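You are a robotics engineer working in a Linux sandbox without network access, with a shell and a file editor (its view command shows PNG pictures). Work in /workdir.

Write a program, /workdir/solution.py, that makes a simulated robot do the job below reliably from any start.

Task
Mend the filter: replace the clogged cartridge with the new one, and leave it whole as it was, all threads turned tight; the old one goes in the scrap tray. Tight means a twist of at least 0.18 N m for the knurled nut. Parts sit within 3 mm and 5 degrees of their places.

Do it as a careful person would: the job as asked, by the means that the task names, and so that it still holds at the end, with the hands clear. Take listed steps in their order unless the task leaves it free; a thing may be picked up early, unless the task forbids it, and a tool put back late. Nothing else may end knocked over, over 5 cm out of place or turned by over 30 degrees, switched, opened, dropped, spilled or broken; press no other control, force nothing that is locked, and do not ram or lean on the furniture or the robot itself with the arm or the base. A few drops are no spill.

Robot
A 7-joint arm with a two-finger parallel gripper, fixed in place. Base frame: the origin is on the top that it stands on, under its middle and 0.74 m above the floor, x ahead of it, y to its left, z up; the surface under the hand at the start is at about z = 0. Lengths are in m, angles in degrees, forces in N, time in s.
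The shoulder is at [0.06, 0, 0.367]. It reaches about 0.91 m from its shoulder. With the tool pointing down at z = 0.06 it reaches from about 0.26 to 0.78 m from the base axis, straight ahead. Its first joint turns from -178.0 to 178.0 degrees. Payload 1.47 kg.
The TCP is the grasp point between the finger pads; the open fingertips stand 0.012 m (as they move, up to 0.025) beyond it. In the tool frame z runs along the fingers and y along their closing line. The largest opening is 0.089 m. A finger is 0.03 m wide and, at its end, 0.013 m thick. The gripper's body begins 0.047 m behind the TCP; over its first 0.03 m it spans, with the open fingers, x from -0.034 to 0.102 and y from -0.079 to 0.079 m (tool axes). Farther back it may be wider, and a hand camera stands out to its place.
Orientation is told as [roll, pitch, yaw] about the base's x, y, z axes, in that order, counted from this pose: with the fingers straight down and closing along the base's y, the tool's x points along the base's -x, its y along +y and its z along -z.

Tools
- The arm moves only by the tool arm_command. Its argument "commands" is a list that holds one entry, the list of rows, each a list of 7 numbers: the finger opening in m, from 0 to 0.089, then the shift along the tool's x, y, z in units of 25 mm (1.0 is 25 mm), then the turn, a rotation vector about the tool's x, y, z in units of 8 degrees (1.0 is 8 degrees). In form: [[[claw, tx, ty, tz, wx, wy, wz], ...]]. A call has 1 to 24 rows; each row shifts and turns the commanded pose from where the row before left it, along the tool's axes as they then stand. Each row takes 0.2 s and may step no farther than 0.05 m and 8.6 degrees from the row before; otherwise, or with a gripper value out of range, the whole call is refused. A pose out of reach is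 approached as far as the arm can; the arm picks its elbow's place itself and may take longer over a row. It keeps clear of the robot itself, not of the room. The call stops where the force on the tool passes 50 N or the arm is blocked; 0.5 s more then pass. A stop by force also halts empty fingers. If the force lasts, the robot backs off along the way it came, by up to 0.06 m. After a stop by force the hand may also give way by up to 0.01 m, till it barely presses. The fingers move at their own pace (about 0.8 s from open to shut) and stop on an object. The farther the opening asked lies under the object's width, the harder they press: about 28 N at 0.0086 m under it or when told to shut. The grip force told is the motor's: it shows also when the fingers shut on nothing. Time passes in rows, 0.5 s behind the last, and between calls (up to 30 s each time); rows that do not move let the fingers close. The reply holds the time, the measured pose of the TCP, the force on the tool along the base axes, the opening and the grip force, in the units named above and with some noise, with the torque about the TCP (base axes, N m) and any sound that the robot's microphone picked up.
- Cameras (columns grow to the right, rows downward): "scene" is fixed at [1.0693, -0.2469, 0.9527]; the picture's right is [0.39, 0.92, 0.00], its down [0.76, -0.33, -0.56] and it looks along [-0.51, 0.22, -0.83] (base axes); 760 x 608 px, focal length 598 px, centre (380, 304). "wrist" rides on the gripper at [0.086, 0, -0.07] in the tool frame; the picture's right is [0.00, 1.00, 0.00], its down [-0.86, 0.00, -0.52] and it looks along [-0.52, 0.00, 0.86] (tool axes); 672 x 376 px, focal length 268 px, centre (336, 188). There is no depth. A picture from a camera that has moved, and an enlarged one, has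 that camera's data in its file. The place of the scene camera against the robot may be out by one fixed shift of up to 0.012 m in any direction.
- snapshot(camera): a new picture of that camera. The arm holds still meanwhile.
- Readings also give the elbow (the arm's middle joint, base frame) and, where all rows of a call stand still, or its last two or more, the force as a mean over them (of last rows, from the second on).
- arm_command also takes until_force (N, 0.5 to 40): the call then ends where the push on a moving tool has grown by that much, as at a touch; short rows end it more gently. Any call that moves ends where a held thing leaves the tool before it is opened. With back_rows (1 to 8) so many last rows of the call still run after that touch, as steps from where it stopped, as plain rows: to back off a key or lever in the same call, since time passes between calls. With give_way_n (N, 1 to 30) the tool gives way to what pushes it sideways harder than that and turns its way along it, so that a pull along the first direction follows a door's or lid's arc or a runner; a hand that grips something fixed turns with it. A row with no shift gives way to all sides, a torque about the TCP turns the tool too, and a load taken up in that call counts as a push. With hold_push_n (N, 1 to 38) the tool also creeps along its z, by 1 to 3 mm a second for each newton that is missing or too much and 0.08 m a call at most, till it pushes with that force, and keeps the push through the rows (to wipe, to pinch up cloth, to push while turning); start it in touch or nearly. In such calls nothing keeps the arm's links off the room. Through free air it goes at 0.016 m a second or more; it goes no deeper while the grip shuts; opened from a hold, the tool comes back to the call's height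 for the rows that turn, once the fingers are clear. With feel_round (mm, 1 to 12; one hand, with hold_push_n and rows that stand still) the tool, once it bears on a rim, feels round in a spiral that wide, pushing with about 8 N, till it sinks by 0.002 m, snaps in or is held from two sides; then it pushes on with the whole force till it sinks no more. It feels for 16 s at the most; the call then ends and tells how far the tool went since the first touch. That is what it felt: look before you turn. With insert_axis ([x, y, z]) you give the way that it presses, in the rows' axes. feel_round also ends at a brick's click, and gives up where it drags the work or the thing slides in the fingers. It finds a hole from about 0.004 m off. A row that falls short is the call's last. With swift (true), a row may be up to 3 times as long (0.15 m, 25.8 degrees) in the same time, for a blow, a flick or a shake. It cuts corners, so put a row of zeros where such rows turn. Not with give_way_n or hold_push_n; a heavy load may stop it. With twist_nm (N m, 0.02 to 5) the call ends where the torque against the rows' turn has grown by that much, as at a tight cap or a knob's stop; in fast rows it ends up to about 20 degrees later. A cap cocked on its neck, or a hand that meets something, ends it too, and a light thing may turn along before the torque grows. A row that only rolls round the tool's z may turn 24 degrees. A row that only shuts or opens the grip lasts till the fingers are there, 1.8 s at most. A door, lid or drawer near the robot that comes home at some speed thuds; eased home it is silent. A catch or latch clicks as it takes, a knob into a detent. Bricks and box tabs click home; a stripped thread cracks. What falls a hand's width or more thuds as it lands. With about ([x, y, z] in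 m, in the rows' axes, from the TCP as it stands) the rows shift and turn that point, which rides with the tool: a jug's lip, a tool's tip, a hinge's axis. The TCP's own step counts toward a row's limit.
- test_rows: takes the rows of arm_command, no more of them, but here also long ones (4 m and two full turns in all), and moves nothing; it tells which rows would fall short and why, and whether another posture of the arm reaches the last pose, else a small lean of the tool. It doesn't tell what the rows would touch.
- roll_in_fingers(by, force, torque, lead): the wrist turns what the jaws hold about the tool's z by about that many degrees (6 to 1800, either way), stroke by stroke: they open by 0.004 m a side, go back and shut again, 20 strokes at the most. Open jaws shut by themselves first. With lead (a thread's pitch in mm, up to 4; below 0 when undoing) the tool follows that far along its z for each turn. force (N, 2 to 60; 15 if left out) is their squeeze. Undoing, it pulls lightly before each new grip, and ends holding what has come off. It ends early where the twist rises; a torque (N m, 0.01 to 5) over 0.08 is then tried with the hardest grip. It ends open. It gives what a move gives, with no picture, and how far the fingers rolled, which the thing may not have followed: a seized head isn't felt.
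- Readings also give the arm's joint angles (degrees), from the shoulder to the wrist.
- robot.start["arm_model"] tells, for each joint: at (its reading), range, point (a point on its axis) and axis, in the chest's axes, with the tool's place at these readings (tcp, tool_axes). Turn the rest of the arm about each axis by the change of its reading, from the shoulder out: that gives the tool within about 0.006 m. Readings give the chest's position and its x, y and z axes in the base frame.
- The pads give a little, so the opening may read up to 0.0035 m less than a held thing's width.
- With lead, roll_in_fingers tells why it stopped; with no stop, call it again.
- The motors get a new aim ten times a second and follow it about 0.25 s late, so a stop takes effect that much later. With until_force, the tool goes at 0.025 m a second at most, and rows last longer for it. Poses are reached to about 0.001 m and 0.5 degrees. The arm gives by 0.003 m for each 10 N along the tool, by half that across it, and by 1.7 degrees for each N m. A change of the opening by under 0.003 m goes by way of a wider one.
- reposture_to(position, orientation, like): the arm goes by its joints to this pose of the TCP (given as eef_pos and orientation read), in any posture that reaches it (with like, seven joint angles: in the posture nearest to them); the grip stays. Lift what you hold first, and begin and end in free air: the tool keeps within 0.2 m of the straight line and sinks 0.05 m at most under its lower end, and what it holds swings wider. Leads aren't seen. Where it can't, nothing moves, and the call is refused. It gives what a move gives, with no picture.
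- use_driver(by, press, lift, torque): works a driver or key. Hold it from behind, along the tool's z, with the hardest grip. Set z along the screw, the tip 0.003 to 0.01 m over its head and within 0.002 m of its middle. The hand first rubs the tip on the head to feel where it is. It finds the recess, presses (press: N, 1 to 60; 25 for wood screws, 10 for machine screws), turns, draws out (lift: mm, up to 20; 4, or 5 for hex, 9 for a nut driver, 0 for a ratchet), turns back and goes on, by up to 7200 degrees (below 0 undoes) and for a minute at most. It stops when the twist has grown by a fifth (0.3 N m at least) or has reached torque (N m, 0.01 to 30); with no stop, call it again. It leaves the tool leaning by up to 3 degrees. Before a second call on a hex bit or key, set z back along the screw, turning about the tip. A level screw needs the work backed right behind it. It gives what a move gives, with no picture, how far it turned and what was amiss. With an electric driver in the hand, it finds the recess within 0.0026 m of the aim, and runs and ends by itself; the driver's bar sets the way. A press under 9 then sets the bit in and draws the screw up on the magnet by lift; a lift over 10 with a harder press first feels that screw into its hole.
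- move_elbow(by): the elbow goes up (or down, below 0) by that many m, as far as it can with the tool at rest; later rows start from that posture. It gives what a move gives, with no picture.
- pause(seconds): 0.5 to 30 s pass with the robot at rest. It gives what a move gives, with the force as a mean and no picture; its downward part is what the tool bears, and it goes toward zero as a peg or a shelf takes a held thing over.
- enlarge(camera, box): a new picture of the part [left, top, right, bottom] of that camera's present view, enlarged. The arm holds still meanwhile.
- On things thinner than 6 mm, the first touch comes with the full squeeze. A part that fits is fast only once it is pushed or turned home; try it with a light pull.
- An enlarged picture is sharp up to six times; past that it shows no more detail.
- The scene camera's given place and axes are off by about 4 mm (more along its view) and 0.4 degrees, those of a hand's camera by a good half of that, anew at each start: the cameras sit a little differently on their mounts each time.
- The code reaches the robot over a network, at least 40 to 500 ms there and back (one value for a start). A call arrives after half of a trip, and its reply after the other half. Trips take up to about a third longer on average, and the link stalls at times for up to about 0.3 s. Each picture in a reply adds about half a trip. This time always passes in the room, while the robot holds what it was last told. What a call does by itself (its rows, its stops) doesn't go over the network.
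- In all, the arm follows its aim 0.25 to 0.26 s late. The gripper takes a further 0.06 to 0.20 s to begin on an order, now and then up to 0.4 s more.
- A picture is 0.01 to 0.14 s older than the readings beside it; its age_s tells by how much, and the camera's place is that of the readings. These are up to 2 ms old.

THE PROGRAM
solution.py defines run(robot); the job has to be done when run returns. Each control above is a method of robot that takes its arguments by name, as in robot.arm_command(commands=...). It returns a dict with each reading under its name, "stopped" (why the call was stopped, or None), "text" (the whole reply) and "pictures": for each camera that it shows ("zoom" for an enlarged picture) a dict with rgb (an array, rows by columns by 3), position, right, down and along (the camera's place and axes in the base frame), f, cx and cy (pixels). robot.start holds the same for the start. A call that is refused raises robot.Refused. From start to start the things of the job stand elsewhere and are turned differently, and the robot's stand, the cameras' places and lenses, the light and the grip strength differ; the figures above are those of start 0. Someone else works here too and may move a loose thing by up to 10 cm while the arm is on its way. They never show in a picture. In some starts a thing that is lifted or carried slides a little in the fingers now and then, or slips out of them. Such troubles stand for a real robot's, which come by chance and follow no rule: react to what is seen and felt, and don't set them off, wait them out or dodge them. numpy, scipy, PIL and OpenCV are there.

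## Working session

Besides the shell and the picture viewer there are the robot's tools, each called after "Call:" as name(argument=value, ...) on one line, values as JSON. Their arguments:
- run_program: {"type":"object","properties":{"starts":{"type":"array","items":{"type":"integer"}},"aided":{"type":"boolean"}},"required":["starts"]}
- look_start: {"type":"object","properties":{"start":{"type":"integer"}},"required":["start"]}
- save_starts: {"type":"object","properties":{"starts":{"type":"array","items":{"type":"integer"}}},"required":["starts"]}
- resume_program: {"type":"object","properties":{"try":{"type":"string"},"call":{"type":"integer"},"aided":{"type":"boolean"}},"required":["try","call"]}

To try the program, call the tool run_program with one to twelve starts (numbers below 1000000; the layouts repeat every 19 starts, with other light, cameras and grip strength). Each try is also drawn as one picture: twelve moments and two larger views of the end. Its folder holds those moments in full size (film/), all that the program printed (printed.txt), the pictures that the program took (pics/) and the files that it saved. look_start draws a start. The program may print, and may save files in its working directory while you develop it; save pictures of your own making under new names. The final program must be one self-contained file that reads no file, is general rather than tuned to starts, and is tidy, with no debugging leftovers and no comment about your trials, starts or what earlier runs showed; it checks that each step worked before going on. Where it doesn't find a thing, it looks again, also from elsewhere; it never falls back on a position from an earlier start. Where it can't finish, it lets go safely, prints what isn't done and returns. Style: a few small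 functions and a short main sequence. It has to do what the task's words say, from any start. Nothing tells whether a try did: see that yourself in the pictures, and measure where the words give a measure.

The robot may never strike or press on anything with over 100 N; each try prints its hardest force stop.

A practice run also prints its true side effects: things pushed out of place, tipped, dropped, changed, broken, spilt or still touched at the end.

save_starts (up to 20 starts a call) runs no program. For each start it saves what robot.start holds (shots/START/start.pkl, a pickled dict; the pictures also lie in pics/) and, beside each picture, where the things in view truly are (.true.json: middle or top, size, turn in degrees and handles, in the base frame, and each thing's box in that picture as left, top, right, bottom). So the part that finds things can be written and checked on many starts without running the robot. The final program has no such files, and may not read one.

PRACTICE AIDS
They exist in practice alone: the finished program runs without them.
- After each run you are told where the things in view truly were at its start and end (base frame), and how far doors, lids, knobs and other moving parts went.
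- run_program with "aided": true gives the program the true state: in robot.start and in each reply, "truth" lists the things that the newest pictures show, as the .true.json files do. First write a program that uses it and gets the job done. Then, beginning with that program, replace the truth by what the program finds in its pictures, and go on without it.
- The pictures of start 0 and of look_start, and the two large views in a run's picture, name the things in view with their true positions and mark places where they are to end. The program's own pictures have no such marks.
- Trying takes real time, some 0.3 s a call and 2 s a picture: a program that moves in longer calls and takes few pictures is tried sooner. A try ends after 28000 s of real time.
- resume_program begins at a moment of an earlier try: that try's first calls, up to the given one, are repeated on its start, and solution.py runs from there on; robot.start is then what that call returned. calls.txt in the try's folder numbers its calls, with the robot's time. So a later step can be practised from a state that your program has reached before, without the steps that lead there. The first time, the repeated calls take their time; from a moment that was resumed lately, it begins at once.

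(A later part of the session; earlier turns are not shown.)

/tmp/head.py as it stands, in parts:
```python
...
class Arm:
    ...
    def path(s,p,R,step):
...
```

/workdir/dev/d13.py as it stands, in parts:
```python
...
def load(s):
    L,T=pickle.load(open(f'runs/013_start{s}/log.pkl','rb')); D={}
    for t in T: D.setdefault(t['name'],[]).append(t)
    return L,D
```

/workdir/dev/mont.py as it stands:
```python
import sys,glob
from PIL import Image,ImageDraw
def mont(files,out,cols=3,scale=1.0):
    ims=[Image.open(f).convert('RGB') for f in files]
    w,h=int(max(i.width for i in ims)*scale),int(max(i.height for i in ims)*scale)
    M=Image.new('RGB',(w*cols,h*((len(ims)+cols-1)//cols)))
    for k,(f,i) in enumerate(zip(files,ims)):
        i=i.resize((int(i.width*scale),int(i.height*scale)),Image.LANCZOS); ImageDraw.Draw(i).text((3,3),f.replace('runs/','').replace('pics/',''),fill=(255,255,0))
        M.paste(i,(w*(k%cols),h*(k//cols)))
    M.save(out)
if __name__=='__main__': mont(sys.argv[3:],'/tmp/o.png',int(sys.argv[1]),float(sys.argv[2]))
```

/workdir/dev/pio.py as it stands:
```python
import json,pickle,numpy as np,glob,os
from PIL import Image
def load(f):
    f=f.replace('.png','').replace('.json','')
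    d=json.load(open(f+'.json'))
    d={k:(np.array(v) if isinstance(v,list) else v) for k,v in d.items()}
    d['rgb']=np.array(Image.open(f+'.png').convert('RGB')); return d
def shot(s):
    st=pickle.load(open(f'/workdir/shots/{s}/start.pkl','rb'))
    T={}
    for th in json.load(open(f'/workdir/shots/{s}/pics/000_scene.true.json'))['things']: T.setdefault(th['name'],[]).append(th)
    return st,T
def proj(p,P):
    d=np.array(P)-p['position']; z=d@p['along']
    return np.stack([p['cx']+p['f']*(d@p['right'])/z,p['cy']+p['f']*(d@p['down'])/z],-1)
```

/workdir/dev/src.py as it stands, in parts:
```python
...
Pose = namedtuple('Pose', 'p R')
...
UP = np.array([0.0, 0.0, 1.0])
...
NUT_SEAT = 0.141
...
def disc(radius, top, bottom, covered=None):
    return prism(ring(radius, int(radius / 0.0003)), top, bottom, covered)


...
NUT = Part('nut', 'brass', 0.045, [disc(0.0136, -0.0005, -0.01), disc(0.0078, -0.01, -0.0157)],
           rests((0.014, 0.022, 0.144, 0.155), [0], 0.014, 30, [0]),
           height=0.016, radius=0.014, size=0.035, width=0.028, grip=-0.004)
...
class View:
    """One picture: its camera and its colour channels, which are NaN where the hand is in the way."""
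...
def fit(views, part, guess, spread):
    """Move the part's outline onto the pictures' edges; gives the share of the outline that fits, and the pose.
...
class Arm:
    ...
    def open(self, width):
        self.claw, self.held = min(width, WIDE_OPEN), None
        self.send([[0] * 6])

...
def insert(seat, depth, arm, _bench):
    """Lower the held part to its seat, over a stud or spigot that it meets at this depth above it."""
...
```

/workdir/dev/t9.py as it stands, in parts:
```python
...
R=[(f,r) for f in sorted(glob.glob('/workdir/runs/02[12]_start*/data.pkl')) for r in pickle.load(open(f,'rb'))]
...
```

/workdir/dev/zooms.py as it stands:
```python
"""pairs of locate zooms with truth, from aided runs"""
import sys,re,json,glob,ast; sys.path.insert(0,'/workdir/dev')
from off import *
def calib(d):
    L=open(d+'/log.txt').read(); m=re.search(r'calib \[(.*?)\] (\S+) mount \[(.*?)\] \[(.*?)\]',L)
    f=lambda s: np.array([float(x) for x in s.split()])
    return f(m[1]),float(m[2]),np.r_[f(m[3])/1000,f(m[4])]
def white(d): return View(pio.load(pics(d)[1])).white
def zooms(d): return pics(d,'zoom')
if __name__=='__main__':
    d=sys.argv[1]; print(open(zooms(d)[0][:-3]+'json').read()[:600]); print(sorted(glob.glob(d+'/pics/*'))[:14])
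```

```bash
cd /workdir && cat dev/dbg.py; cat dev/e5.py; cat dev/t12.py; cat dev/e4.py; ls dev; ls runs | tail -20
```

```text
class dbg:
    f=None; last={}; n=0; robot=None; seen={}
    @staticmethod
    def fmt(a):
        if isinstance(a,np.ndarray): return '['+' '.join('%.4g'%round(float(v),4) for v in a.ravel())+']'
        if isinstance(a,(float,np.floating)): return '%.4g'%round(float(a),4)
        return str(a)
    @staticmethod
    def log(*a):
        if dbg.f is None: dbg.f=open('log.txt','w')
        print('%6.1f'%dbg.last.get('time',0),*map(dbg.fmt,a),file=dbg.f,flush=True)
    @staticmethod
    def event(*a):
        dbg.log('!!',*a); print('%.0f'%dbg.last.get('time',0),*map(dbg.fmt,a))
    @staticmethod
    def trace():
        import traceback,sys; dbg.log('trace',' > '.join(f.name for f in traceback.extract_tb(sys.exc_info()[2])))
    @staticmethod
    def wrap(robot):
        class W:
            start=robot.start; Refused=robot.Refused
            def __getattr__(s,k):
                def call(**kw):
                    r=getattr(robot,k)(**kw)
                    if 'time' in r and 'eef_pos' in r: dbg.last=r
                    if 'truth' in r and r.get('pictures'): dbg.T=r['truth']
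                    snd=[l for l in r['text'].split('\n') if any(w in l.lower() for w in ('sound','thud','crack','click','heard'))]
                    if snd: dbg.log('SOUND',snd)
                    if r['stopped'] and 'asked' not in r['stopped'] and 'thread' not in r['stopped']: dbg.log('stop:',r['stopped'][:90],r.get('eef_pos'),r.get('ft_force'))
                    return r
                return call
        dbg.robot=robot; dbg.aided='truth' in robot.start
        return W()
    @staticmethod
    def truth(tag,name,arm):
        if not dbg.aided: return dbg.log(tag,name,'tcp',arm.pose.p)
        T=dbg.T
        dbg.log(tag,name,'tcp',arm.pose.p,'true',[(t['name'][:3],t['centre'],t['yaw'],t['tilt']) for t in T if name.split()[-1] in t['name']])
    @staticmethod
    def fit(views,part,guess,pose,share):
        ims=[]
        for v in views:
            pts,_=outline(v,part,pose); P=pose.p+pts@pose.R.T
            goal=edges(v,part,pose,.0012)[1]
            im=(v.rgb*(.6+.4*np.isfinite(v.colour['dark'])[...,None])).astype('u1').copy()
            for q in v.project(P): cv2.circle(im,tuple(int(x) for x in np.rint(q*8).clip(-9999,9999)),12,(0,255,0),-1,cv2.LINE_AA,3)
            for q in goal: cv2.circle(im,tuple(int(x) for x in np.rint(q*8).clip(-9999,9999)),12,(255,0,255),-1,cv2.LINE_AA,3)
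            ims.append(cv2.resize(im,(im.shape[1]*376//im.shape[0],376),interpolation=cv2.INTER_AREA))
        dbg.n+=1; cv2.imwrite('fit%03d_%s.jpg'%(dbg.n,part.name.split()[0]),np.hstack(ims)[...,::-1])
        dbg.log('  fit%03d'%dbg.n,part.name,len(views),(pose.p-guess.p)*1000,'tilt %.1f'%tilt_of(pose),'share %.2f'%share)
    H={}
    @staticmethod
    def hits(found):
        if len(found)>0: dbg.H.update({tuple(p.p)+tuple(p.R[:,1]):s for s,p in found[:20000]})
    @staticmethod
    def guess(part,g):
        dbg.log('guess',part.name,g.p,'tilt %.0f'%tilt_of(g),'score',dbg.H.get(tuple(g.p)+tuple(g.R[:,1])))
    @staticmethod
    def way(b,part,hand,cell_of,tall,low,wrist,turn):
        im=np.zeros((*b.bare.shape,3),'u1')+60; im[b.bare]=(150,220,150); im[b.tall]=(120,40,120)
        for q in hand: i,j=cell_of(q); cv2.circle(im,(int(j),int(i)),1,(0,0,255) if q[2]<.2 else (255,128,0),-1)
        dbg.n+=1; cv2.imwrite('fit%03d_map.jpg'%dbg.n,im[::-1,260:])
        dbg.log('  way%03d'%dbg.n,part.name,'room',tall,low,'wrist',wrist,'turn',turn)
    @staticmethod
    def nut(tag,arm,stud):
        r=dbg.last; why=(r['stopped'] or '').replace('the twist at the wrist rose to the torque asked for','TQ')
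        T=dbg.robot.snapshot(camera='wrist')['truth'] if dbg.aided else []
        dbg.log(tag,r.get('fingers rolled'),why,(arm.pose.p-stud)*1000,[(t['name'][:3],t['centre'][2],t['yaw'],t['tilt']) for t in T if ('nut' in t['name'] or 'hood' in t['name']) and distance(np.array(t['centre']),stud)<.07])
def run(robot):
    robot=dbg.wrap(robot); arm=Arm(robot)
    def st(tag):
        r=dbg.last; e=np.array(r['elbow']); w=arm.pose.p-WRIST_BACK*arm.pose.R[:,2]
        side=(e[:2]-SHOULDER)@about('z',heading(w[:2]-SHOULDER))[:2,1]
        dbg.log(tag,'side %.3f'%side,e,np.array(r['joint angles']))
    c=np.array([0.33,0.1,0])
    for i in range(3):
        for t in arm.circle(c,0.36,(-85,0,85)): st('survey %d'%t)
        for t in arm.circle(c,0.25,(-60,60)): st('locate %d'%t)
        for t in arm.circle(np.array([.55,.2,0]),0.25,(-60,60)): st('far %d'%t)
    for t in arm.circle(c,0.25,(0,)): st('c')
    r=robot.move_elbow(by=0.3); arm.read(r); st('up'); dbg.log(r['text'][:300])
    r=robot.move_elbow(by=0.3); arm.read(r); st('up')
    def test(goal):
        rows=[]; a=arm.pose
        for b in (Pose(at_height(goal.p,.22),goal.R),goal):
            p,R=compose(inverse(a),b); rows.append([0.06,*(p/.025).tolist(),*(turn_vector(R)/8).tolist()]); a=b
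        return robot.test_rows(commands=[rows])
    first=True
    for az in (-60,-30,0,30,50):
        p,R=facing(SHOULDER+.3*about('z',az)[:2,0],0.36); arm.travel(Pose(p,R@DOWN)); arm.read(robot.move_elbow(by=.3))
        for z in (0.03,0.075):
          for rad in (0.2,0.23,0.26,0.29):
            out=[]
            for turn in (-130,-90,-45,0,45,90,130):
                p,R=facing(SHOULDER+rad*about('z',az)[:2,0],z,turn); r=test(Pose(p,R@DOWN)); t=r['text']
                if t not in SEEN and len(SEEN)<6: SEEN.append(t); dbg.log('TEXT',t[:300],list(r))
                out.append('B' if 'body' in t else 'x' if 'short' in t and 'no row' not in t.lower() else '.')
            dbg.log('MAP',az,z,rad,''.join(out))
SEEN=[]
"""replay recognise on logged locate pairs"""
import sys,time; sys.path.insert(0,'/workdir/dev')
from zooms import *
PARTS={'nut':NUT,'hood':HOOD,'new':NEW,'clogged':OLD}
def cases(d):
    calls=list(zip(zooms(d),[float(l.split()[1]) for l in open(d+'/calls.txt') if 'enlarge' in l]))
    L=open(d+'/log.txt').read().split('\n'); w=white(d); mount=calib(d)[2]
    for i,l in enumerate(L):
        if ' guess ' in l and i+1<len(L) and ' fit' in L[i+1]:
            t=float(L[i+1].split()[0]); part=PARTS[l.split()[2]]
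            g=np.array([float(x) for x in re.search(r'\[(.*?)\]',l)[1].split()])
            T=None;F=None
            for m in L[i+1:i+10]:
                if ' guess ' in m: break
                if ' found ' in m: F=m
                if 'truth' in m and 'true' in m: T=ast.literal_eval(m[m.index('true')+5:])
            yield t,part,g,[View(pio.load(f),w,mount) for f,_ in [c for c in calls if c[1]<=t+1][-2:]],T,F
if __name__=='__main__':
  for d in sys.argv[2:]:
    for t,part,g,V,T,F in cases(d):
        if sys.argv[1] not in part.name or not T: continue
        share,p=fit(V,part,Pose(g,np.eye(3)),[0.008, 0.008, 0.008, 10, 10, 10])
        e=min((middle_of(part,p)-np.array(x[1]) for x in T),key=np.linalg.norm)
        print('%.0f z%.3f share %.2f tilt %.1f err %s'%(t,g[2],share,tilt_of(p),np.round(e*1000,1)),end=' | ')
    print()
import pickle
rng=None; DATA=[]
def truth_all(arm):
    T={}
    for cam in ('scene','wrist'):
        for t in dbg.robot.snapshot(camera=cam)['truth']: 
            if 'centre' in t: T[t['name'],tuple(t['centre'])]=t
    return list(T.values())
def where_is(arm,housing,name,avoid=()):
    arm.open(WIDE_OPEN); dbg.seen={}; survey(arm,housing.p)
    T=list(dbg.seen.values())+truth_all(arm)
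    T=[t for t in T if name in t['name'] and all(np.linalg.norm(np.array(t['centre'])-a)>.004 for a in avoid)]
    return T[0] if T else None
def record(arm,housing,t):
    c=np.array(t['centre']); rec=dict(t=t,housing=tuple(housing),mount=arm.mount,white=arm.white,wide=[],close=[])
    if not .2<distance(c,SHOULDER)<.8 or c[2]<-.01: return
    cc=next(lookouts(c))
    for turn in (85,0,-85):
        p,R=facing(cc,.36,turn); arm.travel(Pose(p,R@DOWN)); rec['wide'].append((dbg.robot.snapshot(camera='wrist')['pictures']['wrist'],tuple(arm.pose)))
    for turn in (-80,0,80):
        p,R=facing(cc,max(.22,c[2]+.08),turn); arm.travel(Pose(p,R@DOWN))
        arm.camera.p,arm.camera.R=compose(arm.pose,arm.eye); m=arm.camera.project(c); h=(.035 if 'nut' in t['name'] else .07)*arm.camera.scale(c)
        box=np.clip([m-h,m+h],0,(672,376)).ravel().tolist()
        rec['close'].append((dbg.robot.enlarge(camera='wrist',box=box)['pictures']['zoom'],tuple(arm.pose)))
    DATA.append(rec); pickle.dump(DATA,open('data.pkl','wb'))
def undo(arm,stud):
    for _ in range(12):
        height = over_nut(arm, stud, -70)
        arm.roll(-360 * (max(THREAD_LENGTH - height, 0) / PITCH + 0.6) if height > 0.004 else -1800); dbg.nut('undo',arm,stud)
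        if height>.004 and not arm.held: arm.grip(NUT); dbg.log('own lift')
        if arm.held and not arm.move(raised(arm.pose, 0.02), 0.004, until_force=10): return

def series(arm,housing,part,name,avoid,plan):
    spot=free_spot(survey(arm,housing.p),housing,part)
    for h,v in plan:
        g=grasp_of(part,spot); arm.travel(g); arm.glide(raised(g,h)); a=rng.random()*6.28; d=np.array([np.cos(a),np.sin(a),0])*v*.2
        arm.glide(Pose(arm.pose.p-3*d,g.R)); r=[*(d@g.R/.025).tolist(),0,0,0]
        arm.read(dbg.robot.arm_command(commands=[[[0 if i<2 else part.width+.001,*r] for i in range(7)]+[[part.width+.001]+[0]*6]*3])); arm.held=None; arm.open(part.width+.02); arm.rise()
        T=[t for t in truth_all(arm) if name in t['name'] and all(np.linalg.norm(np.array(t['centre'])-a)>.004 for a in avoid)]
        t=T[0] if T else where_is(arm,housing,name,avoid)
        if t is None: return dbg.event('DROP',name,'unseen')
        c=np.array(t['centre'])
        dbg.log('DROP',name,h,v,'off',round(1000*distance(c,spot.p)),'z',c[2],'tilt',t['tilt'])
        if t['tilt']>4: record(arm,housing,t); return c
        pose=facing(c,c[2]+t['size'][2]/2-(.024 if part is HOOD else 0),wrap(t['yaw']-heading(c[:2]-SHOULDER)-90,180) if part is HOOD else turn_of(spot))
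        if (h,v)==plan[-1]: return c
        arm.open(part.width+.02); arm.travel(grasp_of(part,pose)); pick(arm,part,pose)
def run(robot):
    global rng
    rng=np.random.default_rng(int(robot.start['pictures']['scene']['rgb'].sum()))
    robot=dbg.wrap(robot); arm=Arm(robot)
    housing=find_filter(arm); A,B=studs_of(housing); avoid=[B-.008*UP]
    def attempt(f):
        try: return f()
        except (Failure,robot.Refused) as e: dbg.trace(); arm.open(WIDE_OPEN); arm.rise()
    plan=[(.06,0),(.06,.04),(.1,.04),(.165,0),(.165,.02),(.165,.04),(.165,.08)]
    undo(arm,A); c=attempt(lambda: series(arm,housing,NUT,'nut',avoid,plan))
    undo(arm,B); c=attempt(lambda: series(arm,housing,NUT,'nut',[c] if c is not None else [],plan[3:]))
    def new():
        fetch(arm,housing,CARTRIDGE); series(arm,housing,CARTRIDGE,'new',[],plan)
    attempt(new)
    def hood():
        arm.open(.046); arm.travel(grasp_of(HOOD,housing)); pick(arm,HOOD,housing); return series(arm,housing,HOOD,'hood',[],plan)
    attempt(hood)
build.py
d13.py
dbg.py
draw.py
e1.py
e2.py
e3.py
e4.py
e5.py
ed.py
lib0.py
mont.py
off.py
pio.py
src.py
src_v1.py
src_v2a.py
t1.py
t10.py
t11.py
t12.py
t13.py
t2.py
t3.py
t4.py
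t5.py
t6.py
t7.py
t8.py
t9.py
tq.py
v0.py
vis.py
zooms.py
022_start22
022_start24
022_start27
022_start31
022_start33
023_start0
023_start6
024_start39
024_start40
024_start41
024_start42
024_start43
024_start45
024_start46
024_start47
024_start48
024_start49
024_start50
024_start51
025_start48
```

View /workdir/start0/pics/000_scene.png

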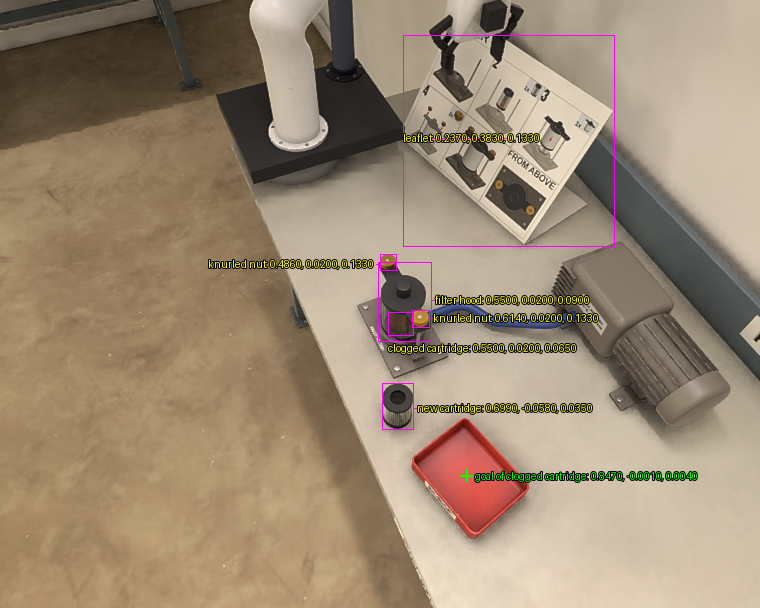

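```bash
cd /workdir && cat dev/zooms.py; cat dev/off.py | head -40; grep -c . runs/024_start39/log.txt; head -40 runs/024_start39/log.txt; nproc
```

```text
"""pairs of locate zooms with truth, from aided runs"""
import sys,re,json,glob,ast; sys.path.insert(0,'/workdir/dev')
from off import *
def calib(d):
    L=open(d+'/log.txt').read(); m=re.search(r'calib \[(.*?)\] (\S+) mount \[(.*?)\] \[(.*?)\]',L)
    f=lambda s: np.array([float(x) for x in s.split()])
    return f(m[1]),float(m[2]),np.r_[f(m[3])/1000,f(m[4])]
def white(d): return View(pio.load(pics(d)[1])).white
def zooms(d): return pics(d,'zoom')
if __name__=='__main__':
    d=sys.argv[1]; print(open(zooms(d)[0][:-3]+'json').read()[:600]); print(sorted(glob.glob(d+'/pics/*'))[:14])
import sys,types,glob,json,re,numpy as np
sys.path.insert(0,'/workdir/dev')
class _D(types.ModuleType):
    def __getattr__(s,k):
        if k.startswith('__'): raise AttributeError
        return lambda *a,**kw: (print(*a) if k=='log' and _D.v else None)
_D.v=False
sys.modules['dbg']=_D('dbg')
import pio
from src import *
import src
def pics(d,kind='wrist'): return sorted(glob.glob(f'{d}/pics/*_{kind}.png'),key=lambda f:int(f.split('/')[-1].split('_')[0]))
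def surveys(d):
    """triples of survey pictures"""
    fs=[f for f in pics(d) if json.load(open(f[:-3]+'json'))['position'][2]>0.41 and not f.split('/')[-1].startswith('000')]
    return [fs[i:i+3] for i in range(0,len(fs)-2,3)]
72
   0.0 ===== find_the_filter
  12.2   fit001 nut 1 [3.664 -2.581 0] tilt 0.0 share 0.88
  12.2   fit002 nut 1 [3.591 0.482 0] tilt 0.0 share 0.77
  15.7   fit003 nut 1 [1.001 1.208 0] tilt 0.0 share 0.90
  15.7   fit004 nut 1 [0.9075 3.8 0] tilt 0.0 share 0.80
  19.5   fit005 nut 1 [-2.839 -1.46 0] tilt 0.0 share 0.92
  19.5   fit006 nut 1 [-2.726 1.343 0] tilt 0.0 share 0.81
  21.9   fit007 nut 1 [-2.199 -4.202 0] tilt 0.0 share 0.55
  21.9   fit008 nut 1 [-0.6619 -0.0901 0] tilt 0.0 share 0.54
  24.7   fit009 nut 1 [-1.759 -2.206 0] tilt 0.0 share 0.49
  24.7   fit010 nut 1 [-0.3027 1.868 0] tilt 0.0 share 0.54
  28.3   fit011 nut 1 [0.7199 -1.56 0] tilt 0.0 share 0.47
  28.3   fit012 nut 1 [2.198 2.952 0] tilt 0.0 share 0.38
  31.1   fit013 nut 1 [1.723 -3.056 0] tilt 0.0 share 0.44
  31.1   fit014 nut 1 [3.187 1.234 0] tilt 0.0 share 0.59
  43.8   fit015 nut 1 [-6.509 -2.625 0] tilt 0.0 share 0.88
  43.8   fit016 nut 1 [-4.902 -1.242 0] tilt 0.0 share 0.83
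  47.4   fit017 nut 1 [-2.456 0.5852 0] tilt 0.0 share 0.83
  47.4   fit018 nut 1 [-1.283 1.68 0] tilt 0.0 share 0.75
  51.0   fit019 nut 1 [0.0622 -3.459 0] tilt 0.0 share 0.96
  51.0   fit020 nut 1 [1.387 -2.059 0] tilt 0.0 share 0.79
  53.4   fit021 nut 1 [-2.197 -4.09 0] tilt 0.0 share 0.50
  53.4   fit022 nut 1 [0.8128 -1.156 0] tilt 0.0 share 0.53
  56.2   fit023 nut 1 [-3.119 -2.461 0] tilt 0.0 share 0.43
  56.2   fit024 nut 1 [-0.2452 0.4828 0] tilt 0.0 share 0.43
  59.8   fit025 nut 1 [-5.471 -2.866 0] tilt 0.0 share 0.58
  59.8   fit026 nut 1 [-2.617 -0.1031 0] tilt 0.0 share 0.55
  62.6   fit027 nut 1 [-6.045 -4.993 0] tilt 0.0 share 0.46
  62.6   fit028 nut 1 [-3.108 -2.317 0] tilt 0.0 share 0.53
  76.2   fit029 nut 1 [-3.261 -6.489 0] tilt 0.0 share 0.92
  76.2   fit030 nut 1 [-1.798 -5.063 0] tilt 0.0 share 0.78
  79.8   fit031 nut 1 [-5.681 -2.381 0] tilt 0.0 share 0.88
  79.8   fit032 nut 1 [-4.516 -1.435 0] tilt 0.0 share 0.80
  83.4   fit033 nut 1 [2.943 2.215 -0] tilt 0.0 share 0.27
  83.4   fit034 nut 1 [-8.093 -4.156 0] tilt 0.0 share 0.88
  85.8   fit035 nut 1 [2.772 2.74 0] tilt 0.0 share 0.20
  85.8   fit036 nut 1 [-6.121 -5.178 0] tilt 0.0 share 0.47
  88.6   fit037 nut 1 [-8.236 -6.089 0] tilt 0.0 share 0.61
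  88.6   fit038 nut 1 [-5.792 -3.525 0] tilt 0.0 share 0.60
  92.2   fit039 nut 1 [-6.171 -5.396 0] tilt 0.0 share 0.52
2
```

```bash
cd /workdir && cat > dev/t14.py <<'EOF'
"""nut model vs calibration zooms: joint fit of radius/top/bottom with true studs"""
import sys; sys.path.insert(0,'/workdir/dev')
from zooms import *
import pickle
def truestuds(d):
    s=d.split('start')[-1]
    for f in glob.glob(f'/workdir/shots/{int(s)%19}/pics/*scene.true.json'):
        T=json.load(open(f)); T=T if isinstance(T,list) else T.get('things',T)
        return [np.array(t['centre']) for t in T if 'nut' in t['name']]
def model(r,top,bot): return NUT._replace(solids=[disc(r,top,bot),disc(0.0078,bot,-0.0157)])
for d in sys.argv[1:]:
    w=white(d); Z=[View(pio.load(f),w) for f in zooms(d)[:14]]
    # rough: nut centre by blob
    out=[]
    for r,top,bot in [(0.0136,-0.0005,-0.01),(0.0139,-0.0003,-0.0103),(0.014,0,-0.0105),(0.0142,0,-0.0105),(0.014,-0.0005,-0.011),(0.014,-0.0005,-0.01)]:
        P=model(r,top,bot); sh=[]
        for v in Z:
            m=cv2.erode((v.colour['brass']>0.07).astype('u1'),np.ones((9,9)))
            ys,xs=np.nonzero(m); 
            if not len(xs): sh.append(0); continue
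            ray=v.R@np.r_[(np.array([xs.mean(),ys.mean()])-v.centre)/v.f,1]
            p=v.p+ray*(NUT_SEAT-0.005-v.p[2])/ray[2]+0.005*UP
            sh.append(fit([v],P,Pose(p,np.eye(3)),[0.006,0.006,0,0,0,0])[0])
        sh=np.array(sh); out.append('%.2f/%.2f'%(sh[:6].mean(),sh[6:].mean()))
    print(d[-7:],*out,flush=True)
EOF
export OMP_NUM_THREADS=1; (python3 dev/t14.py runs/024_start{39,41,46,50,42,43} > /tmp/a.txt &  python3 dev/t14.py runs/024_start{45,49,51,40,47,48} > /tmp/b.txt; wait); cat /tmp/a.txt /tmp/b.txt
```

```text
start39 0.75/0.45 0.83/0.94 0.83/0.97 0.78/0.94 0.83/0.97 0.82/0.95
start41 0.74/0.43 0.86/0.88 0.85/0.96 0.79/0.96 0.85/0.95 0.86/0.87
start46 0.74/0.42 0.83/0.94 0.82/0.98 0.76/0.96 0.83/0.97 0.82/0.91
start50 0.87/0.44 0.96/0.96 0.95/0.98 0.85/0.96 0.95/0.98 0.95/0.95
start42 0.96/0.95 0.86/0.49 0.63/0.43 0.42/0.41 0.67/0.41 0.79/0.53
start43 0.96/0.82 0.96/0.97 0.93/0.95 0.67/0.82 0.95/0.97 0.96/0.98
start45 0.95/0.95 0.78/0.51 0.51/0.39 0.42/0.41 0.54/0.42 0.69/0.55
start49 0.95/0.96 0.86/0.50 0.62/0.45 0.48/0.43 0.65/0.46 0.81/0.55
start51 0.97/0.96 0.81/0.51 0.53/0.39 0.41/0.43 0.60/0.43 0.73/0.56
start40 0.82/0.87 0.72/0.45 0.45/0.41 0.41/0.38 0.49/0.40 0.64/0.47
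start47 0.96/0.98 0.93/0.95 0.81/0.76 0.48/0.43 0.84/0.85 0.90/0.95
start48 0.94/0.88 0.95/0.98 0.92/0.93 0.64/0.81 0.93/0.94 0.93/0.99
```

```bash
cd /workdir && python3 dev/mont.py 4 1.0 runs/024_start39/fit001_nut.jpg runs/024_start39/fit009_nut.jpg runs/024_start39/fit012_nut.jpg runs/024_start41/fit009_nut.jpg runs/024_start42/fit001_nut.jpg runs/024_start42/fit009_nut.jpg runs/024_start42/fit012_nut.jpg runs/024_start40/fit009_nut.jpg; grep calib runs/024*/log.txt; grep -h '"size"' -A3 shots/{1,4}/pics/*scene.true.json | head -5; python3 - <<'EOF'
import json,glob
for f in sorted(glob.glob('/workdir/shots/*/pics/*scene.true.json')):
    T=json.load(open(f)); T=T if isinstance(T,list) else T.get('things',T)
    print(f.split('/')[3],[t['size'] for t in T if 'nut' in t['name']][:1],end='; ')
EOF
```

```text
runs/024_start40/log.txt:  34.7 calib [0.5501 0.2805 0.125] 179.8 mount [0.5135 -1.327 -6.229] [0.049 -0.113 -0.0622] rms 0.1395 14
runs/024_start42/log.txt:  35.8 calib [0.5498 0.0195 0.125] 0.0784 mount [1.77 1.219 -1.958] [-0.2794 -0.0392 -0.0374] rms 0.1632 14
runs/024_start43/log.txt:  32.4 calib [0.3324 0.3743 0.125] 45.02 mount [1.236 -1.108 2.683] [-0.2277 -0.058 -0.0378] rms 0.1234 14
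runs/024_start45/log.txt:  31.9 calib [0.2608 -0.5159 0.125] 135 mount [-1.231 -0.3583 -3.846] [0.1642 0.1758 0.1091] rms 0.1568 14
runs/024_start47/log.txt:  34.5 calib [0.5496 0.1799 0.125] 179.9 mount [-0.372 -1.515 -0.8548] [-0.0058 0.0571 0.0349] rms 0.1455 14
runs/024_start48/log.txt:  30.6 calib [0.3398 0.2969 0.125] -135.2 mount [0.6742 -0.4383 1.878] [0.0899 0.0393 0.0132] rms 0.1056 14
runs/024_start49/log.txt:  40.0 calib [0.3752 0.403 0.125] -135.3 mount [-0.6369 2.368 -1.417] [-0.352 -0.079 -0.0368] rms 0.1226 14
runs/024_start51/log.txt:  40.4 calib [0.5501 0.18 0.125] 180 mount [0.9897 0.1047 -3.175] [-0.0267 0.1871 0.0791] rms 0.1135 14
{"time_s": 0.0, "things": [{"name": "new cartridge", "centre": [0.321, 0.238, 0.035], "size": [0.05, 0.05, 0.07], "yaw": 0.0, "tilt": 0, "foot_top_z": [0.0, 0.07], "box": [356, 285, 386, 335]}, {"name": "filter hood", "centre": [0.41, 0.368, 0.09], "size": [0.156, 0.077, 0.119], "yaw": 45.0, "tilt": 0, "foot_top_z": [0.03, 0.149], "box": [401, 295, 467, 384]}, {"name": "knurled nut", "centre": [0.365, 0.323, 0.133], "size": [0.028, 0.028, 0.016], "yaw": 45.0, "tilt": 0, "foot_top_z": [0.125, 0.141], "box": [404, 286, 422, 302]}, {"name": "knurled nut", "centre": [0.455, 0.413, 0.133], "size": [0.028, 0.028, 0.016], "yaw": 45.0, "tilt": 0, "foot_top_z": [0.125, 0.141], "box": [445, 337, 464, 355]}, {"name": "clogged cartridge", "centre": [0.41, 0.368, 0.065], "size": [0.05, 0.05, 0.07], "yaw": 45.0, "tilt": 0, "foot_top_z": [0.03, 0.1], "box": [415, 345, 446, 377]}, {"name": "scrap tray", "top": [0.51, 0.541, 0.004], "size": [0.144, 0.114], "yaw": 55.0}]}
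--
{"time_s": 0.0, "things": [{"name": "new cartridge", "centre": [0.504, -0.08, 0.035], "size": [0.05, 0.05, 0.07], "yaw": 82.0, "tilt": 0, "foot_top_z": [0.0, 0.07], "box": [353, 291, 384, 343]}, {"name": "filter hood", "centre": [0.55, 0.02, 0.09], "size": [0.156, 0.077, 0.119], "yaw": 0.0, "tilt": 0, "foot_top_z": [0.03, 0.149], "box": [409, 260, 460, 353]}, {"name": "knurled nut", "centre": [0.486, 0.02, 0.133], "size": [0.028, 0.028, 0.016], "yaw": 0.0, "tilt": 0, "foot_top_z": [0.125, 0.141], "box": [421, 252, 439, 268]}, {"name": "knurled nut", "centre": [0.614, 0.02, 0.133], "size": [0.028, 0.028, 0.016], "yaw": 0.0, "tilt": 0, "foot_top_z": [0.125, 0.141], "box": [431, 307, 450, 325]}, {"name": "clogged cartridge", "centre": [0.55, 0.02, 0.065], "size": [0.05, 0.05, 0.07], "yaw": 0.0, "tilt": 0, "foot_top_z": [0.03, 0.1], "box": [417, 313, 448, 347]}, {"name": "scrap tray", "top": [0.79, 0.059, 0.004], "size": [0.144, 0.114], "yaw": -18.0}, {"name": "leaflet", "centre": [0.367, 0.295, 0.133], "size": [0.42, 0.193, 0.265], "yaw": 14.0, "tilt": 0, "foot_top_z": [0.0, 0.265], "box": [475, 76, 701, 359]}]}
0 [[0.028, 0.028, 0.016]]; 1 [[0.028, 0.028, 0.016]]; 10 [[0.028, 0.028, 0.016]]; 11 [[0.028, 0.028, 0.016]]; 12 [[0.028, 0.028, 0.016]]; 13 [[0.028, 0.028, 0.016]]; 14 [[0.028, 0.028, 0.016]]; 15 [[0.028, 0.028, 0.016]]; 16 [[0.028, 0.028, 0.016]]; 17 [[0.028, 0.028, 0.016]]; 18 [[0.028, 0.028, 0.016]]; 2 [[0.028, 0.028, 0.016]]; 3 [[0.028, 0.028, 0.016]]; 4 [[0.028, 0.028, 0.016]]; 5 [[0.028, 0.028, 0.016]]; 6 [[0.028, 0.028, 0.016]]; 7 [[0.028, 0.028, 0.016]]; 8 [[0.028, 0.028, 0.016]]; 9 [[0.028, 0.028, 0.016]]; 
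```

View /tmp/o.png

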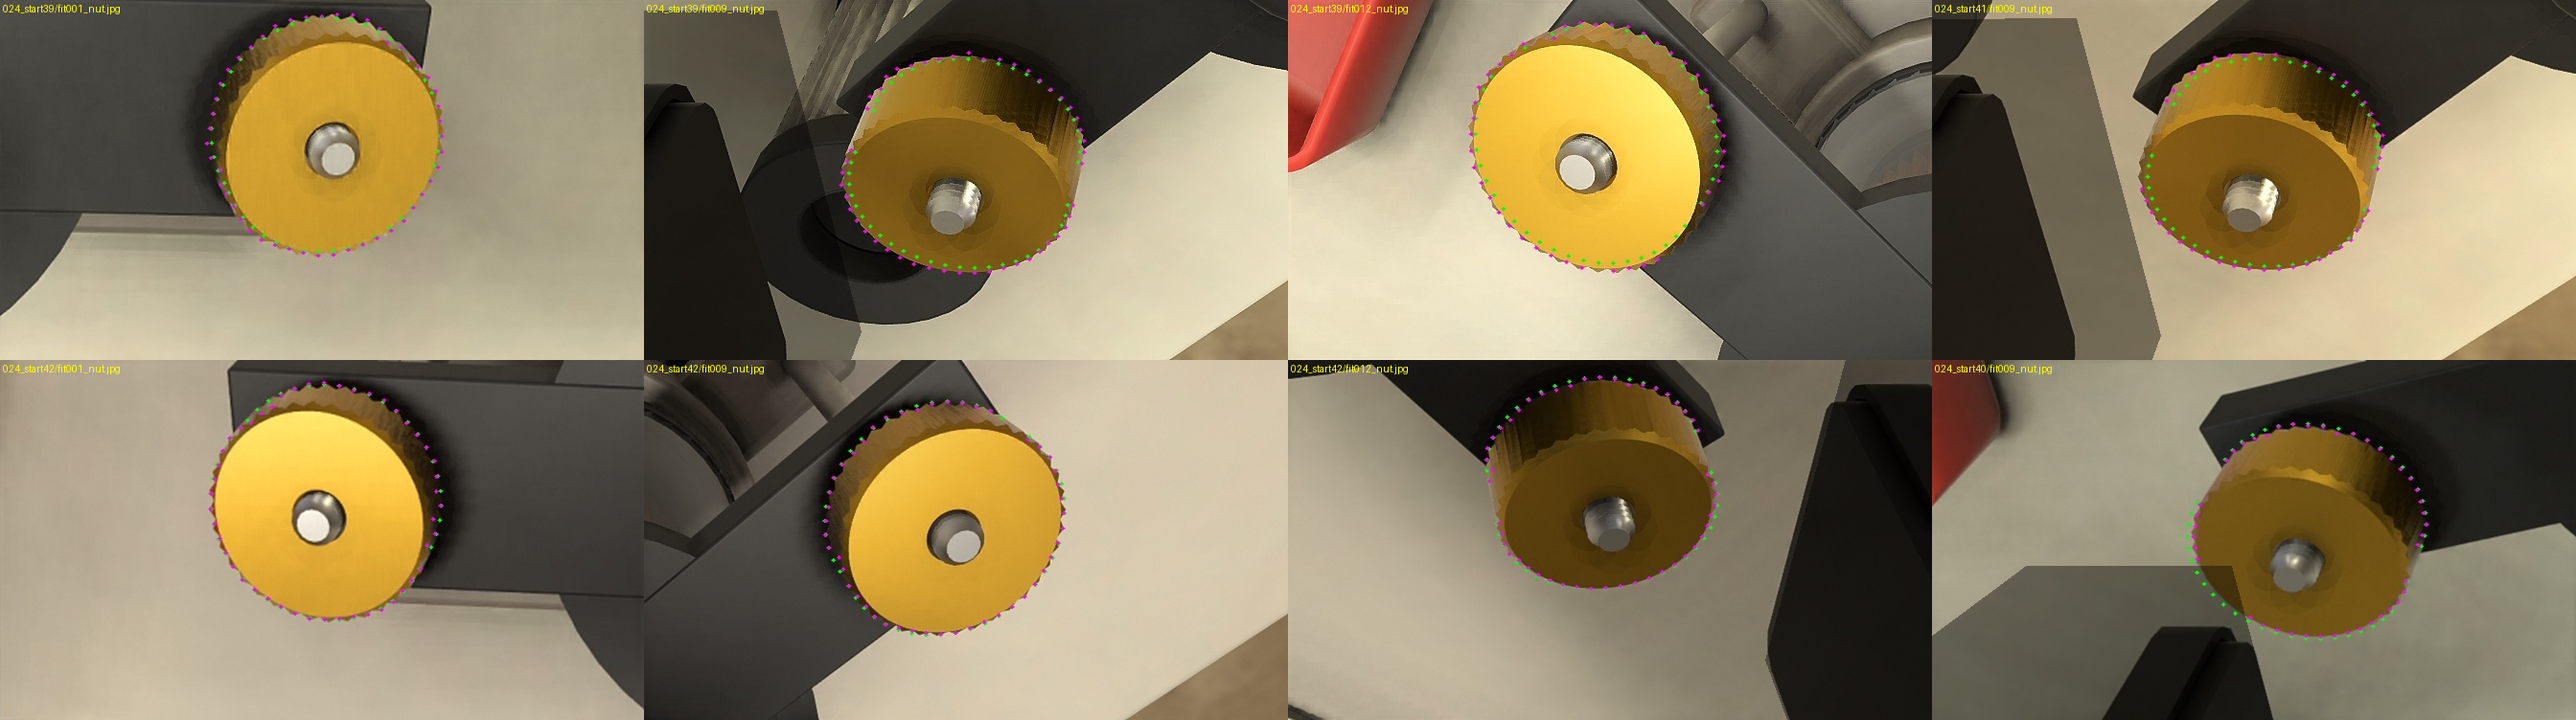

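```bash
cd /workdir && sed -i 's/for r,top,bot in .*/for r,top,bot in [(0.0136,-0.0005,-0.01),(0.0137,-0.0004,-0.0102),(0.0138,-0.0003,-0.0103)]:/; s/\[0.006,0.006,0,0,0,0\]/[0.006,0.006,0.006,0,0,0]/' dev/t14.py && export OMP_NUM_THREADS=1; (python3 dev/t14.py runs/024_start{39,41,46,50,42,43} > /tmp/a.txt &  python3 dev/t14.py runs/024_start{45,49,51,40,47,48} > /tmp/b.txt; wait); cat /tmp/a.txt /tmp/b.txt; grep -E "height|hold nut|in hand nut" runs/024_start{42,43,45}/log.txt | cut -c1-200 | head -60
```

```text
start39 0.84/0.98 0.84/0.98 0.82/0.97
start41 0.85/0.98 0.87/0.99 0.85/0.98
start46 0.81/0.99 0.84/0.98 0.83/0.99
start50 0.97/0.98 0.97/0.98 0.96/0.98
start42 0.96/0.98 0.96/0.98 0.97/0.97
start43 0.98/0.98 0.98/0.98 0.97/0.97
start45 0.97/0.99 0.96/0.99 0.95/0.98
start49 0.95/0.98 0.96/0.98 0.96/0.98
start51 0.98/0.98 0.97/0.98 0.97/0.99
start40 0.87/0.98 0.86/0.98 0.87/0.97
start47 0.97/0.98 0.97/0.98 0.96/0.98
start48 0.96/0.98 0.96/0.98 0.95/0.98
runs/024_start42/log.txt:  59.2 height [-0.0792 -0.099 -0.2991] 0.9388
runs/024_start42/log.txt: 146.4 height [-0.0725 -0.0957 2.655] 0.9592
runs/024_start42/log.txt: 238.9 height [-0.0466 -0.0845 5.077] 0.9375
runs/024_start42/log.txt: 322.8 height [-0.1405 -0.0839 -0.0268] 0.9792
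runs/024_start42/log.txt: 415.7 height [-0.0784 -0.0644 2.309] 0.9796
runs/024_start42/log.txt: 504.5 height [0.1276 0.0224 5.673] 0.9796
runs/024_start42/log.txt:1017.6 hold nut [-0.129 0.1719 13.09] [0.0096 -1.744 -0] 1.065
runs/024_start42/log.txt:1017.6    in hand nut tcp [0.6147 0.0177 0.1991] true [('knu', [0.361, 0.061, 0.008], -85.0, 0), ('knu', [0.615, 0.018, 0.178], -105.0, 0)]
runs/024_start42/log.txt:1020.1 hold nut [0.1958 0.1327 12.38] [0.043 -2.163 0.0005] 1.032
runs/024_start42/log.txt:1020.1    in hand nut tcp [0.6133 0.0209 0.1822] true [('knu', [0.361, 0.061, 0.008], -85.0, 0), ('knu', [0.614, 0.021, 0.162], -104.0, 2)]
runs/024_start42/log.txt:1041.5 height [0.1265 0.0099 5.562] 0.898
runs/024_start42/log.txt:1131.8 height [0.066 0.0326 2.573] 0.9388
runs/024_start42/log.txt:1247.6 hold nut [-1.196 0.3034 13.22] [-0.0649 -1.032 -0] 1.03
runs/024_start42/log.txt:1247.6    in hand nut tcp [0.4842 0.0234 0.1968] true [('knu', [0.484, 0.023, 0.176], -124.0, 1), ('knu', [0.614, 0.02, 0.133], -14.0, 0)]
runs/024_start42/log.txt:1250.3 hold nut [-1.104 0.3516 13.27] [-0.0823 -1.689 0.0002] 1.03
runs/024_start42/log.txt:1250.3    in hand nut tcp [0.4872 0.0181 0.1834] true [('knu', [0.487, 0.018, 0.163], -124.0, 1), ('knu', [0.614, 0.02, 0.133], -14.0, 0)]
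runs/024_start42/log.txt:1278.5 height [-0.0819 0.0872 5.25] 1
runs/024_start42/log.txt:1369.8 height [-0.0687 0.0789 2.088] 0.9388
runs/024_start42/log.txt:1441.6 height [0.0082 0.0387 0.0123] 0.9592
runs/024_start42/log.txt:1463.8 height [0.0114 0.035 0.0896] 0.9592
runs/024_start42/log.txt:1486.0 height [0.1247 0.0027 -0.4747] 0.9388
runs/024_start42/log.txt:1508.3 height [-0.0701 0.073 -0.1546] 0.9388
runs/024_start42/log.txt:1530.9 height [0.0687 0.0437 -0.3736] 0.8776
runs/024_start42/log.txt:1563.7 height [0.0651 0.0293 -0.4504] 0.9592
runs/024_start42/log.txt:1593.2 height [0.0474 0.033 -0.0651] 0.9388
runs/024_start42/log.txt:1619.6 height [-0.1332 0.0933 -0.2368] 0.9388
runs/024_start42/log.txt:1649.3 height [0.0079 0.0386 -0.1208] 0.9388
runs/024_start42/log.txt:1678.6 height [-0.0408 0.0539 -0.6334] 0.9388
runs/024_start43/log.txt:  54.1 height [0.0197 0.007 0.2407] 0.9796
runs/024_start43/log.txt: 144.7 height [0.0098 -0.0213 3.029] 1
runs/024_start43/log.txt: 234.3 height [0.0458 0.0486 5.426] 0.9592
runs/024_start43/log.txt: 314.8 height [0.0259 -0.0231 0.0656] 0.9796
runs/024_start43/log.txt: 404.9 height [0.0067 -0.0517 2.957] 0.9796
runs/024_start43/log.txt: 489.7 height [0.01 -0.008 5.062] 1
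runs/024_start43/log.txt:1029.8 hold nut [0.7139 0.5387 12.06] [-0.0107 -1.915 -0] 1.032
runs/024_start43/log.txt:1029.8    in hand nut tcp [0.3772 0.42 0.1986] true [('knu', [0.378, 0.42, 0.178], 96.0, 1), ('knu', [0.18, 0.277, 0.008], -102.0, 0)]
runs/024_start43/log.txt:1032.0 hold nut [0.3299 0.3805 12.12] [-0.0355 -2.676 -0.0003] 1
runs/024_start43/log.txt:1032.0    in hand nut tcp [0.3772 0.4192 0.1808] true [('knu', [0.378, 0.42, 0.161], 96.0, 2), ('knu', [0.18, 0.277, 0.008], -102.0, 0)]
runs/024_start43/log.txt:1054.7 height [-0.0365 0.0233 6.226] 1
runs/024_start43/log.txt:1141.7 height [-0.0398 0.0204 2.96] 1
runs/024_start43/log.txt:1262.2 hold nut [-0.175 0.3365 11.91] [-0.008 -0.9214 0] 1.031
runs/024_start43/log.txt:1262.2    in hand nut tcp [0.2866 0.329 0.1992] true [('knu', [0.378, 0.42, 0.133], -174.0, 0), ('knu', [0.286, 0.329, 0.179], -134.0, 0)]
runs/024_start43/log.txt:1264.3 hold nut [-0.7981 0.0837 12.54] [-0.0193 -2.354 0] 1.062
runs/024_start43/log.txt:1264.3    in hand nut tcp [0.287 0.3282 0.1801] true [('knu', [0.378, 0.42, 0.133], -174.0, 0), ('knu', [0.287, 0.328, 0.16], -134.0, 1)]
runs/024_start43/log.txt:1292.4 height [-0.0492 0.0312 5.833] 1
runs/024_start43/log.txt:1369.7 height [-0.0505 0.0005 3.579] 1
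runs/024_start43/log.txt:1457.4 height [0.0324 0.0539 0.4188] 0.9375
runs/024_start43/log.txt:1474.5 height [-0.0805 0.0044 0.3205] 0.9796
runs/024_start43/log.txt:1495.4 height [0.0497 0.059 0.3658] 1
runs/024_start43/log.txt:1514.0 height [-0.1198 -0.0282 -0.158] 0.9796
runs/024_start43/log.txt:1533.8 height [-0.1118 -0.0355 0.1977] 0.9592
runs/024_start43/log.txt:1560.4 height [-0.0569 0.0192 -0.0877] 0.9796
runs/024_start43/log.txt:1588.3 height [-0.0215 0.0267 0.1908] 0.9388
runs/024_start43/log.txt:1614.0 height [-0.1172 -0.0465 0.1167] 0.9796
runs/024_start43/log.txt:1641.2 height [0.014 0.0596 -0.1913] 0.9388
runs/024_start43/log.txt:1670.3 height [-0.0204 0.0363 -0.1396] 0.9592
runs/024_start45/log.txt:  55.7 height [-0.0135 -0.0725 -0.4087] 1
runs/024_start45/log.txt: 144.5 height [-0.058 0.0288 2.771] 1
runs/024_start45/log.txt: 234.1 height [0.0289 -0.1207 4.972] 1
runs/024_start45/log.txt: 312.8 height [0.0177 -0.0845 -0.0503] 1
```

```bash
cd /workdir && cut -c1-170 runs/025_start48/log.txt | head -70; python3 - <<'EOF'
import pickle
s=pickle.load(open('/workdir/shots/0/start.pkl','rb'))
print(s['arm_model']); print([k for k in s])
EOF
```

```text
   3.0 survey 85 side -0.009 [-0.0671 -0.0558 0.6311] [22.9 -37.8 -2.3 144.5 -1.3 73.4 -83.9]
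   6.2 survey 0 side 0.052 [-0.0862 0.0006 0.6292] [3.2 -39 13.6 144.1 8.9 74.3 -8.7]
   9.3 survey -85 side 0.128 [-0.097 0.0777 0.6064] [-18 -44.5 29.5 143.5 20.4 77.8 64]
  11.1 locate -60 side 0.090 [-0.0677 0.0488 0.6279] [-10.5 -36 31 158.4 22.1 55.3 42.2]
  15.1 locate 60 side 0.021 [-0.0433 -0.0163 0.6445] [12.9 -30.8 7.5 158.5 4.6 52.6 -63.8]
  17.4 far 60 side -0.013 [0.1857 0.0373 0.6375] [12.8 15.7 10 110.4 -3.3 53.9 -57.4]
  21.4 far -60 side 0.003 [0.179 0.0524 0.6344] [25.3 15.7 -3.1 110.3 0.8 54.1 59.5]
  23.9 survey -85 side -0.004 [-0.0675 -0.0506 0.6344] [21.4 -37.4 -1 144.1 -0.6 73.5 85.3]
  27.1 survey 0 side -0.070 [-0.0403 -0.1121 0.6228] [42.1 -40 -17.2 144.3 -11.3 74.9 11.5]
  30.3 survey 85 side -0.150 [0.005 -0.1794 0.5987] [64.1 -46.9 -33.2 143 -23.6 79.5 -60.7]
  32.0 locate 60 side -0.115 [0.0052 -0.1434 0.6243] [57.2 -38.2 -36.8 157.8 -26.4 57.2 -38.8]
  36.0 locate -60 side -0.034 [-0.026 -0.0683 0.643] [32.9 -31.5 -12.5 158.6 -8.5 52.8 66.9]
  38.4 far -60 side 0.015 [0.1721 0.0622 0.6356] [34.2 15.7 -13 110.4 4.2 54.1 57.1]
  42.4 far 60 side 0.001 [0.1825 0.0515 0.6352] [23.1 16 -1 110.1 0.7 53.7 -60.3]
  44.9 survey 85 side -0.008 [-0.0678 -0.0549 0.6289] [23 -38.1 -2.5 144.7 -1.6 73.7 -84]
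  48.1 survey 0 side 0.051 [-0.083 0.0012 0.6255] [3.4 -38.8 13.6 143.8 8.6 74.3 -8.6]
  51.2 survey -85 side 0.123 [-0.0946 0.0737 0.6077] [-16.6 -44 28.6 143.7 19.8 77.4 65]
  53.0 locate -60 side 0.092 [-0.0673 0.0514 0.6316] [-10.4 -35.9 30.7 158.2 21.4 55.6 42.6]
  57.0 locate 60 side 0.019 [-0.046 -0.0199 0.647] [13.3 -31.2 7.4 158.6 4.7 52.5 -63.8]
  59.3 far 60 side -0.012 [0.1818 0.0369 0.6343] [13.3 15.8 9.6 110.4 -2.8 54 -57.9]
  63.3 far -60 side 0.004 [0.1803 0.0533 0.6356] [25.8 16.2 -3.9 109.7 1 54.5 59.3]
  65.9 c side -0.018 [-0.0323 -0.0526 0.648] [25.4 -31.1 -5.6 158.8 -3.6 52.1 2.4]
  66.7 up side -0.018 [-0.0323 -0.0526 0.648] [25.4 -31 -5.6 158.8 -3.6 52.1 2.4]
  66.7 time: 66.7
eef_pos: [0.3313, 0.0984, 0.2493]
orientation: [0.0, 0.1, -159.6]
ft_force: [0.2, -0.7, -0.3]
torque: [-0.02, 0.0, 0.0]
finger_gap: 0.0888
gripper_force: 0.0
joint angles: [25.4, -31.0, -5.6, 158.8, -3.6, 52.1, 2.4]
elbow: [-0.0323, -0.0526, 0.648]
out of reach, approached as far as the a
  67.6 up side -0.018 [-0.0323 -0.0526 0.648] [25.4 -31 -5.6 158.8 -3.6 52.1 2.4]
  72.2 TEXT would fall short: row 2 (row 2: the arm can't take that pose from this posture; short by 0.043 m and 0.0 degrees; another posture of the arm reaches the last 
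  72.2 TEXT would fall short: row 2 (row 2: the arm would meet the robot's body; short by 0.084 m and 0.0 degrees; no clear posture reaches the last pose from here; it do
  72.2 TEXT every row is in reach ['stopped', 'text', 'every row is in reach', 'truth', 'pictures']
  72.2 TEXT would fall short: row 2 (row 2: the arm would meet the robot's body; short by 0.084 m and 0.0 degrees; no clear posture reaches the last pose from here; it do
  72.2 MAP -60 0.03 0.2 xB...B.
  72.2 TEXT would fall short: row 2 (row 2: the arm would meet the robot's body; short by 0.022 m and 0.0 degrees; no clear posture reaches the last pose from here; it do
  72.2 TEXT would fall short: row 2 (row 2: the arm would meet the robot's body; short by 0.022 m and 0.0 degrees; no clear posture reaches the last pose from here; it do
  72.2 MAP -60 0.03 0.23 .B...B.
  72.2 MAP -60 0.03 0.26 .......
  72.2 MAP -60 0.03 0.29 .......
  72.2 MAP -60 0.075 0.2 .B...B.
  72.2 MAP -60 0.075 0.23 .......
  72.2 MAP -60 0.075 0.26 .......
  72.2 MAP -60 0.075 0.29 .......
  78.7 MAP -30 0.03 0.2 x......
  78.7 MAP -30 0.03 0.23 .......
  78.7 MAP -30 0.03 0.26 .......
  78.7 MAP -30 0.03 0.29 .......
  78.7 MAP -30 0.075 0.2 .......
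  78.7 MAP -30 0.075 0.23 .......
  78.7 MAP -30 0.075 0.26 .......
  78.7 MAP -30 0.075 0.29 .......
  84.8 MAP 0 0.03 0.2 x......
  84.8 MAP 0 0.03 0.23 .......
  84.8 MAP 0 0.03 0.26 .......
  84.8 MAP 0 0.03 0.29 .......
  84.8 MAP 0 0.075 0.2 .......
  84.8 MAP 0 0.075 0.23 .......
  84.8 MAP 0 0.075 0.26 .......
  84.8 MAP 0 0.075 0.29 .......
  91.1 MAP 30 0.03 0.2 x.....B
  91.1 MAP 30 0.03 0.23 .......
  91.1 MAP 30 0.03 0.26 .......
  91.1 MAP 30 0.03 0.29 .......
  91.1 MAP 30 0.075 0.2 .......
  91.1 MAP 30 0.075 0.23 .......
{'at': [44.54, -24.1, 7.18, 139.79, 3.25, 64.18, -130.3], 'range': [[-175.0, 175.0], [-116.0, 118.0], [-175.0, 175.0], [-3.0, 181.0], [-175.0, 175.0], [-95.0, 178.0], [-175.0, 175.0]], 'point': [[0.06, 0.0, 0.0], [0.06, 0.0, 0.0], [-0.0253, -0.0839, 0.2675], [0.004, -0.0459, 0.2888], [0.2219, 0.2178, 0.2092], [0.2219, 0.2178, 0.2092], [0.2711, 0.2757, 0.1122]], 'axis': [[0.0, 0.0, 1.0], [-0.7014, 0.7127, 0.0], [-0.291, -0.2864, 0.9128], [-0.7773, 0.6271, -0.0511], [0.5823, 0.6864, -0.4356], [-0.7626, 0.6469, 0.0], [0.0, 0.0, -1.0]], 'slides': [False, False, False, False, False, False, False], 'tcp': [0.2711, 0.2757, -0.0376], 'tool_axes': [[-1.0, 0.0001, 0.0], [0.0001, 1.0, 0.0], [0.0, 0.0, -1.0]]}
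['stopped', 'text', 'time', 'eef_pos', 'orientation', 'ft_force', 'torque', 'finger_gap', 'gripper_force', 'joint angles', 'elbow', 'chest position', 'chest axes', 'pictures', 'arm_model']
```

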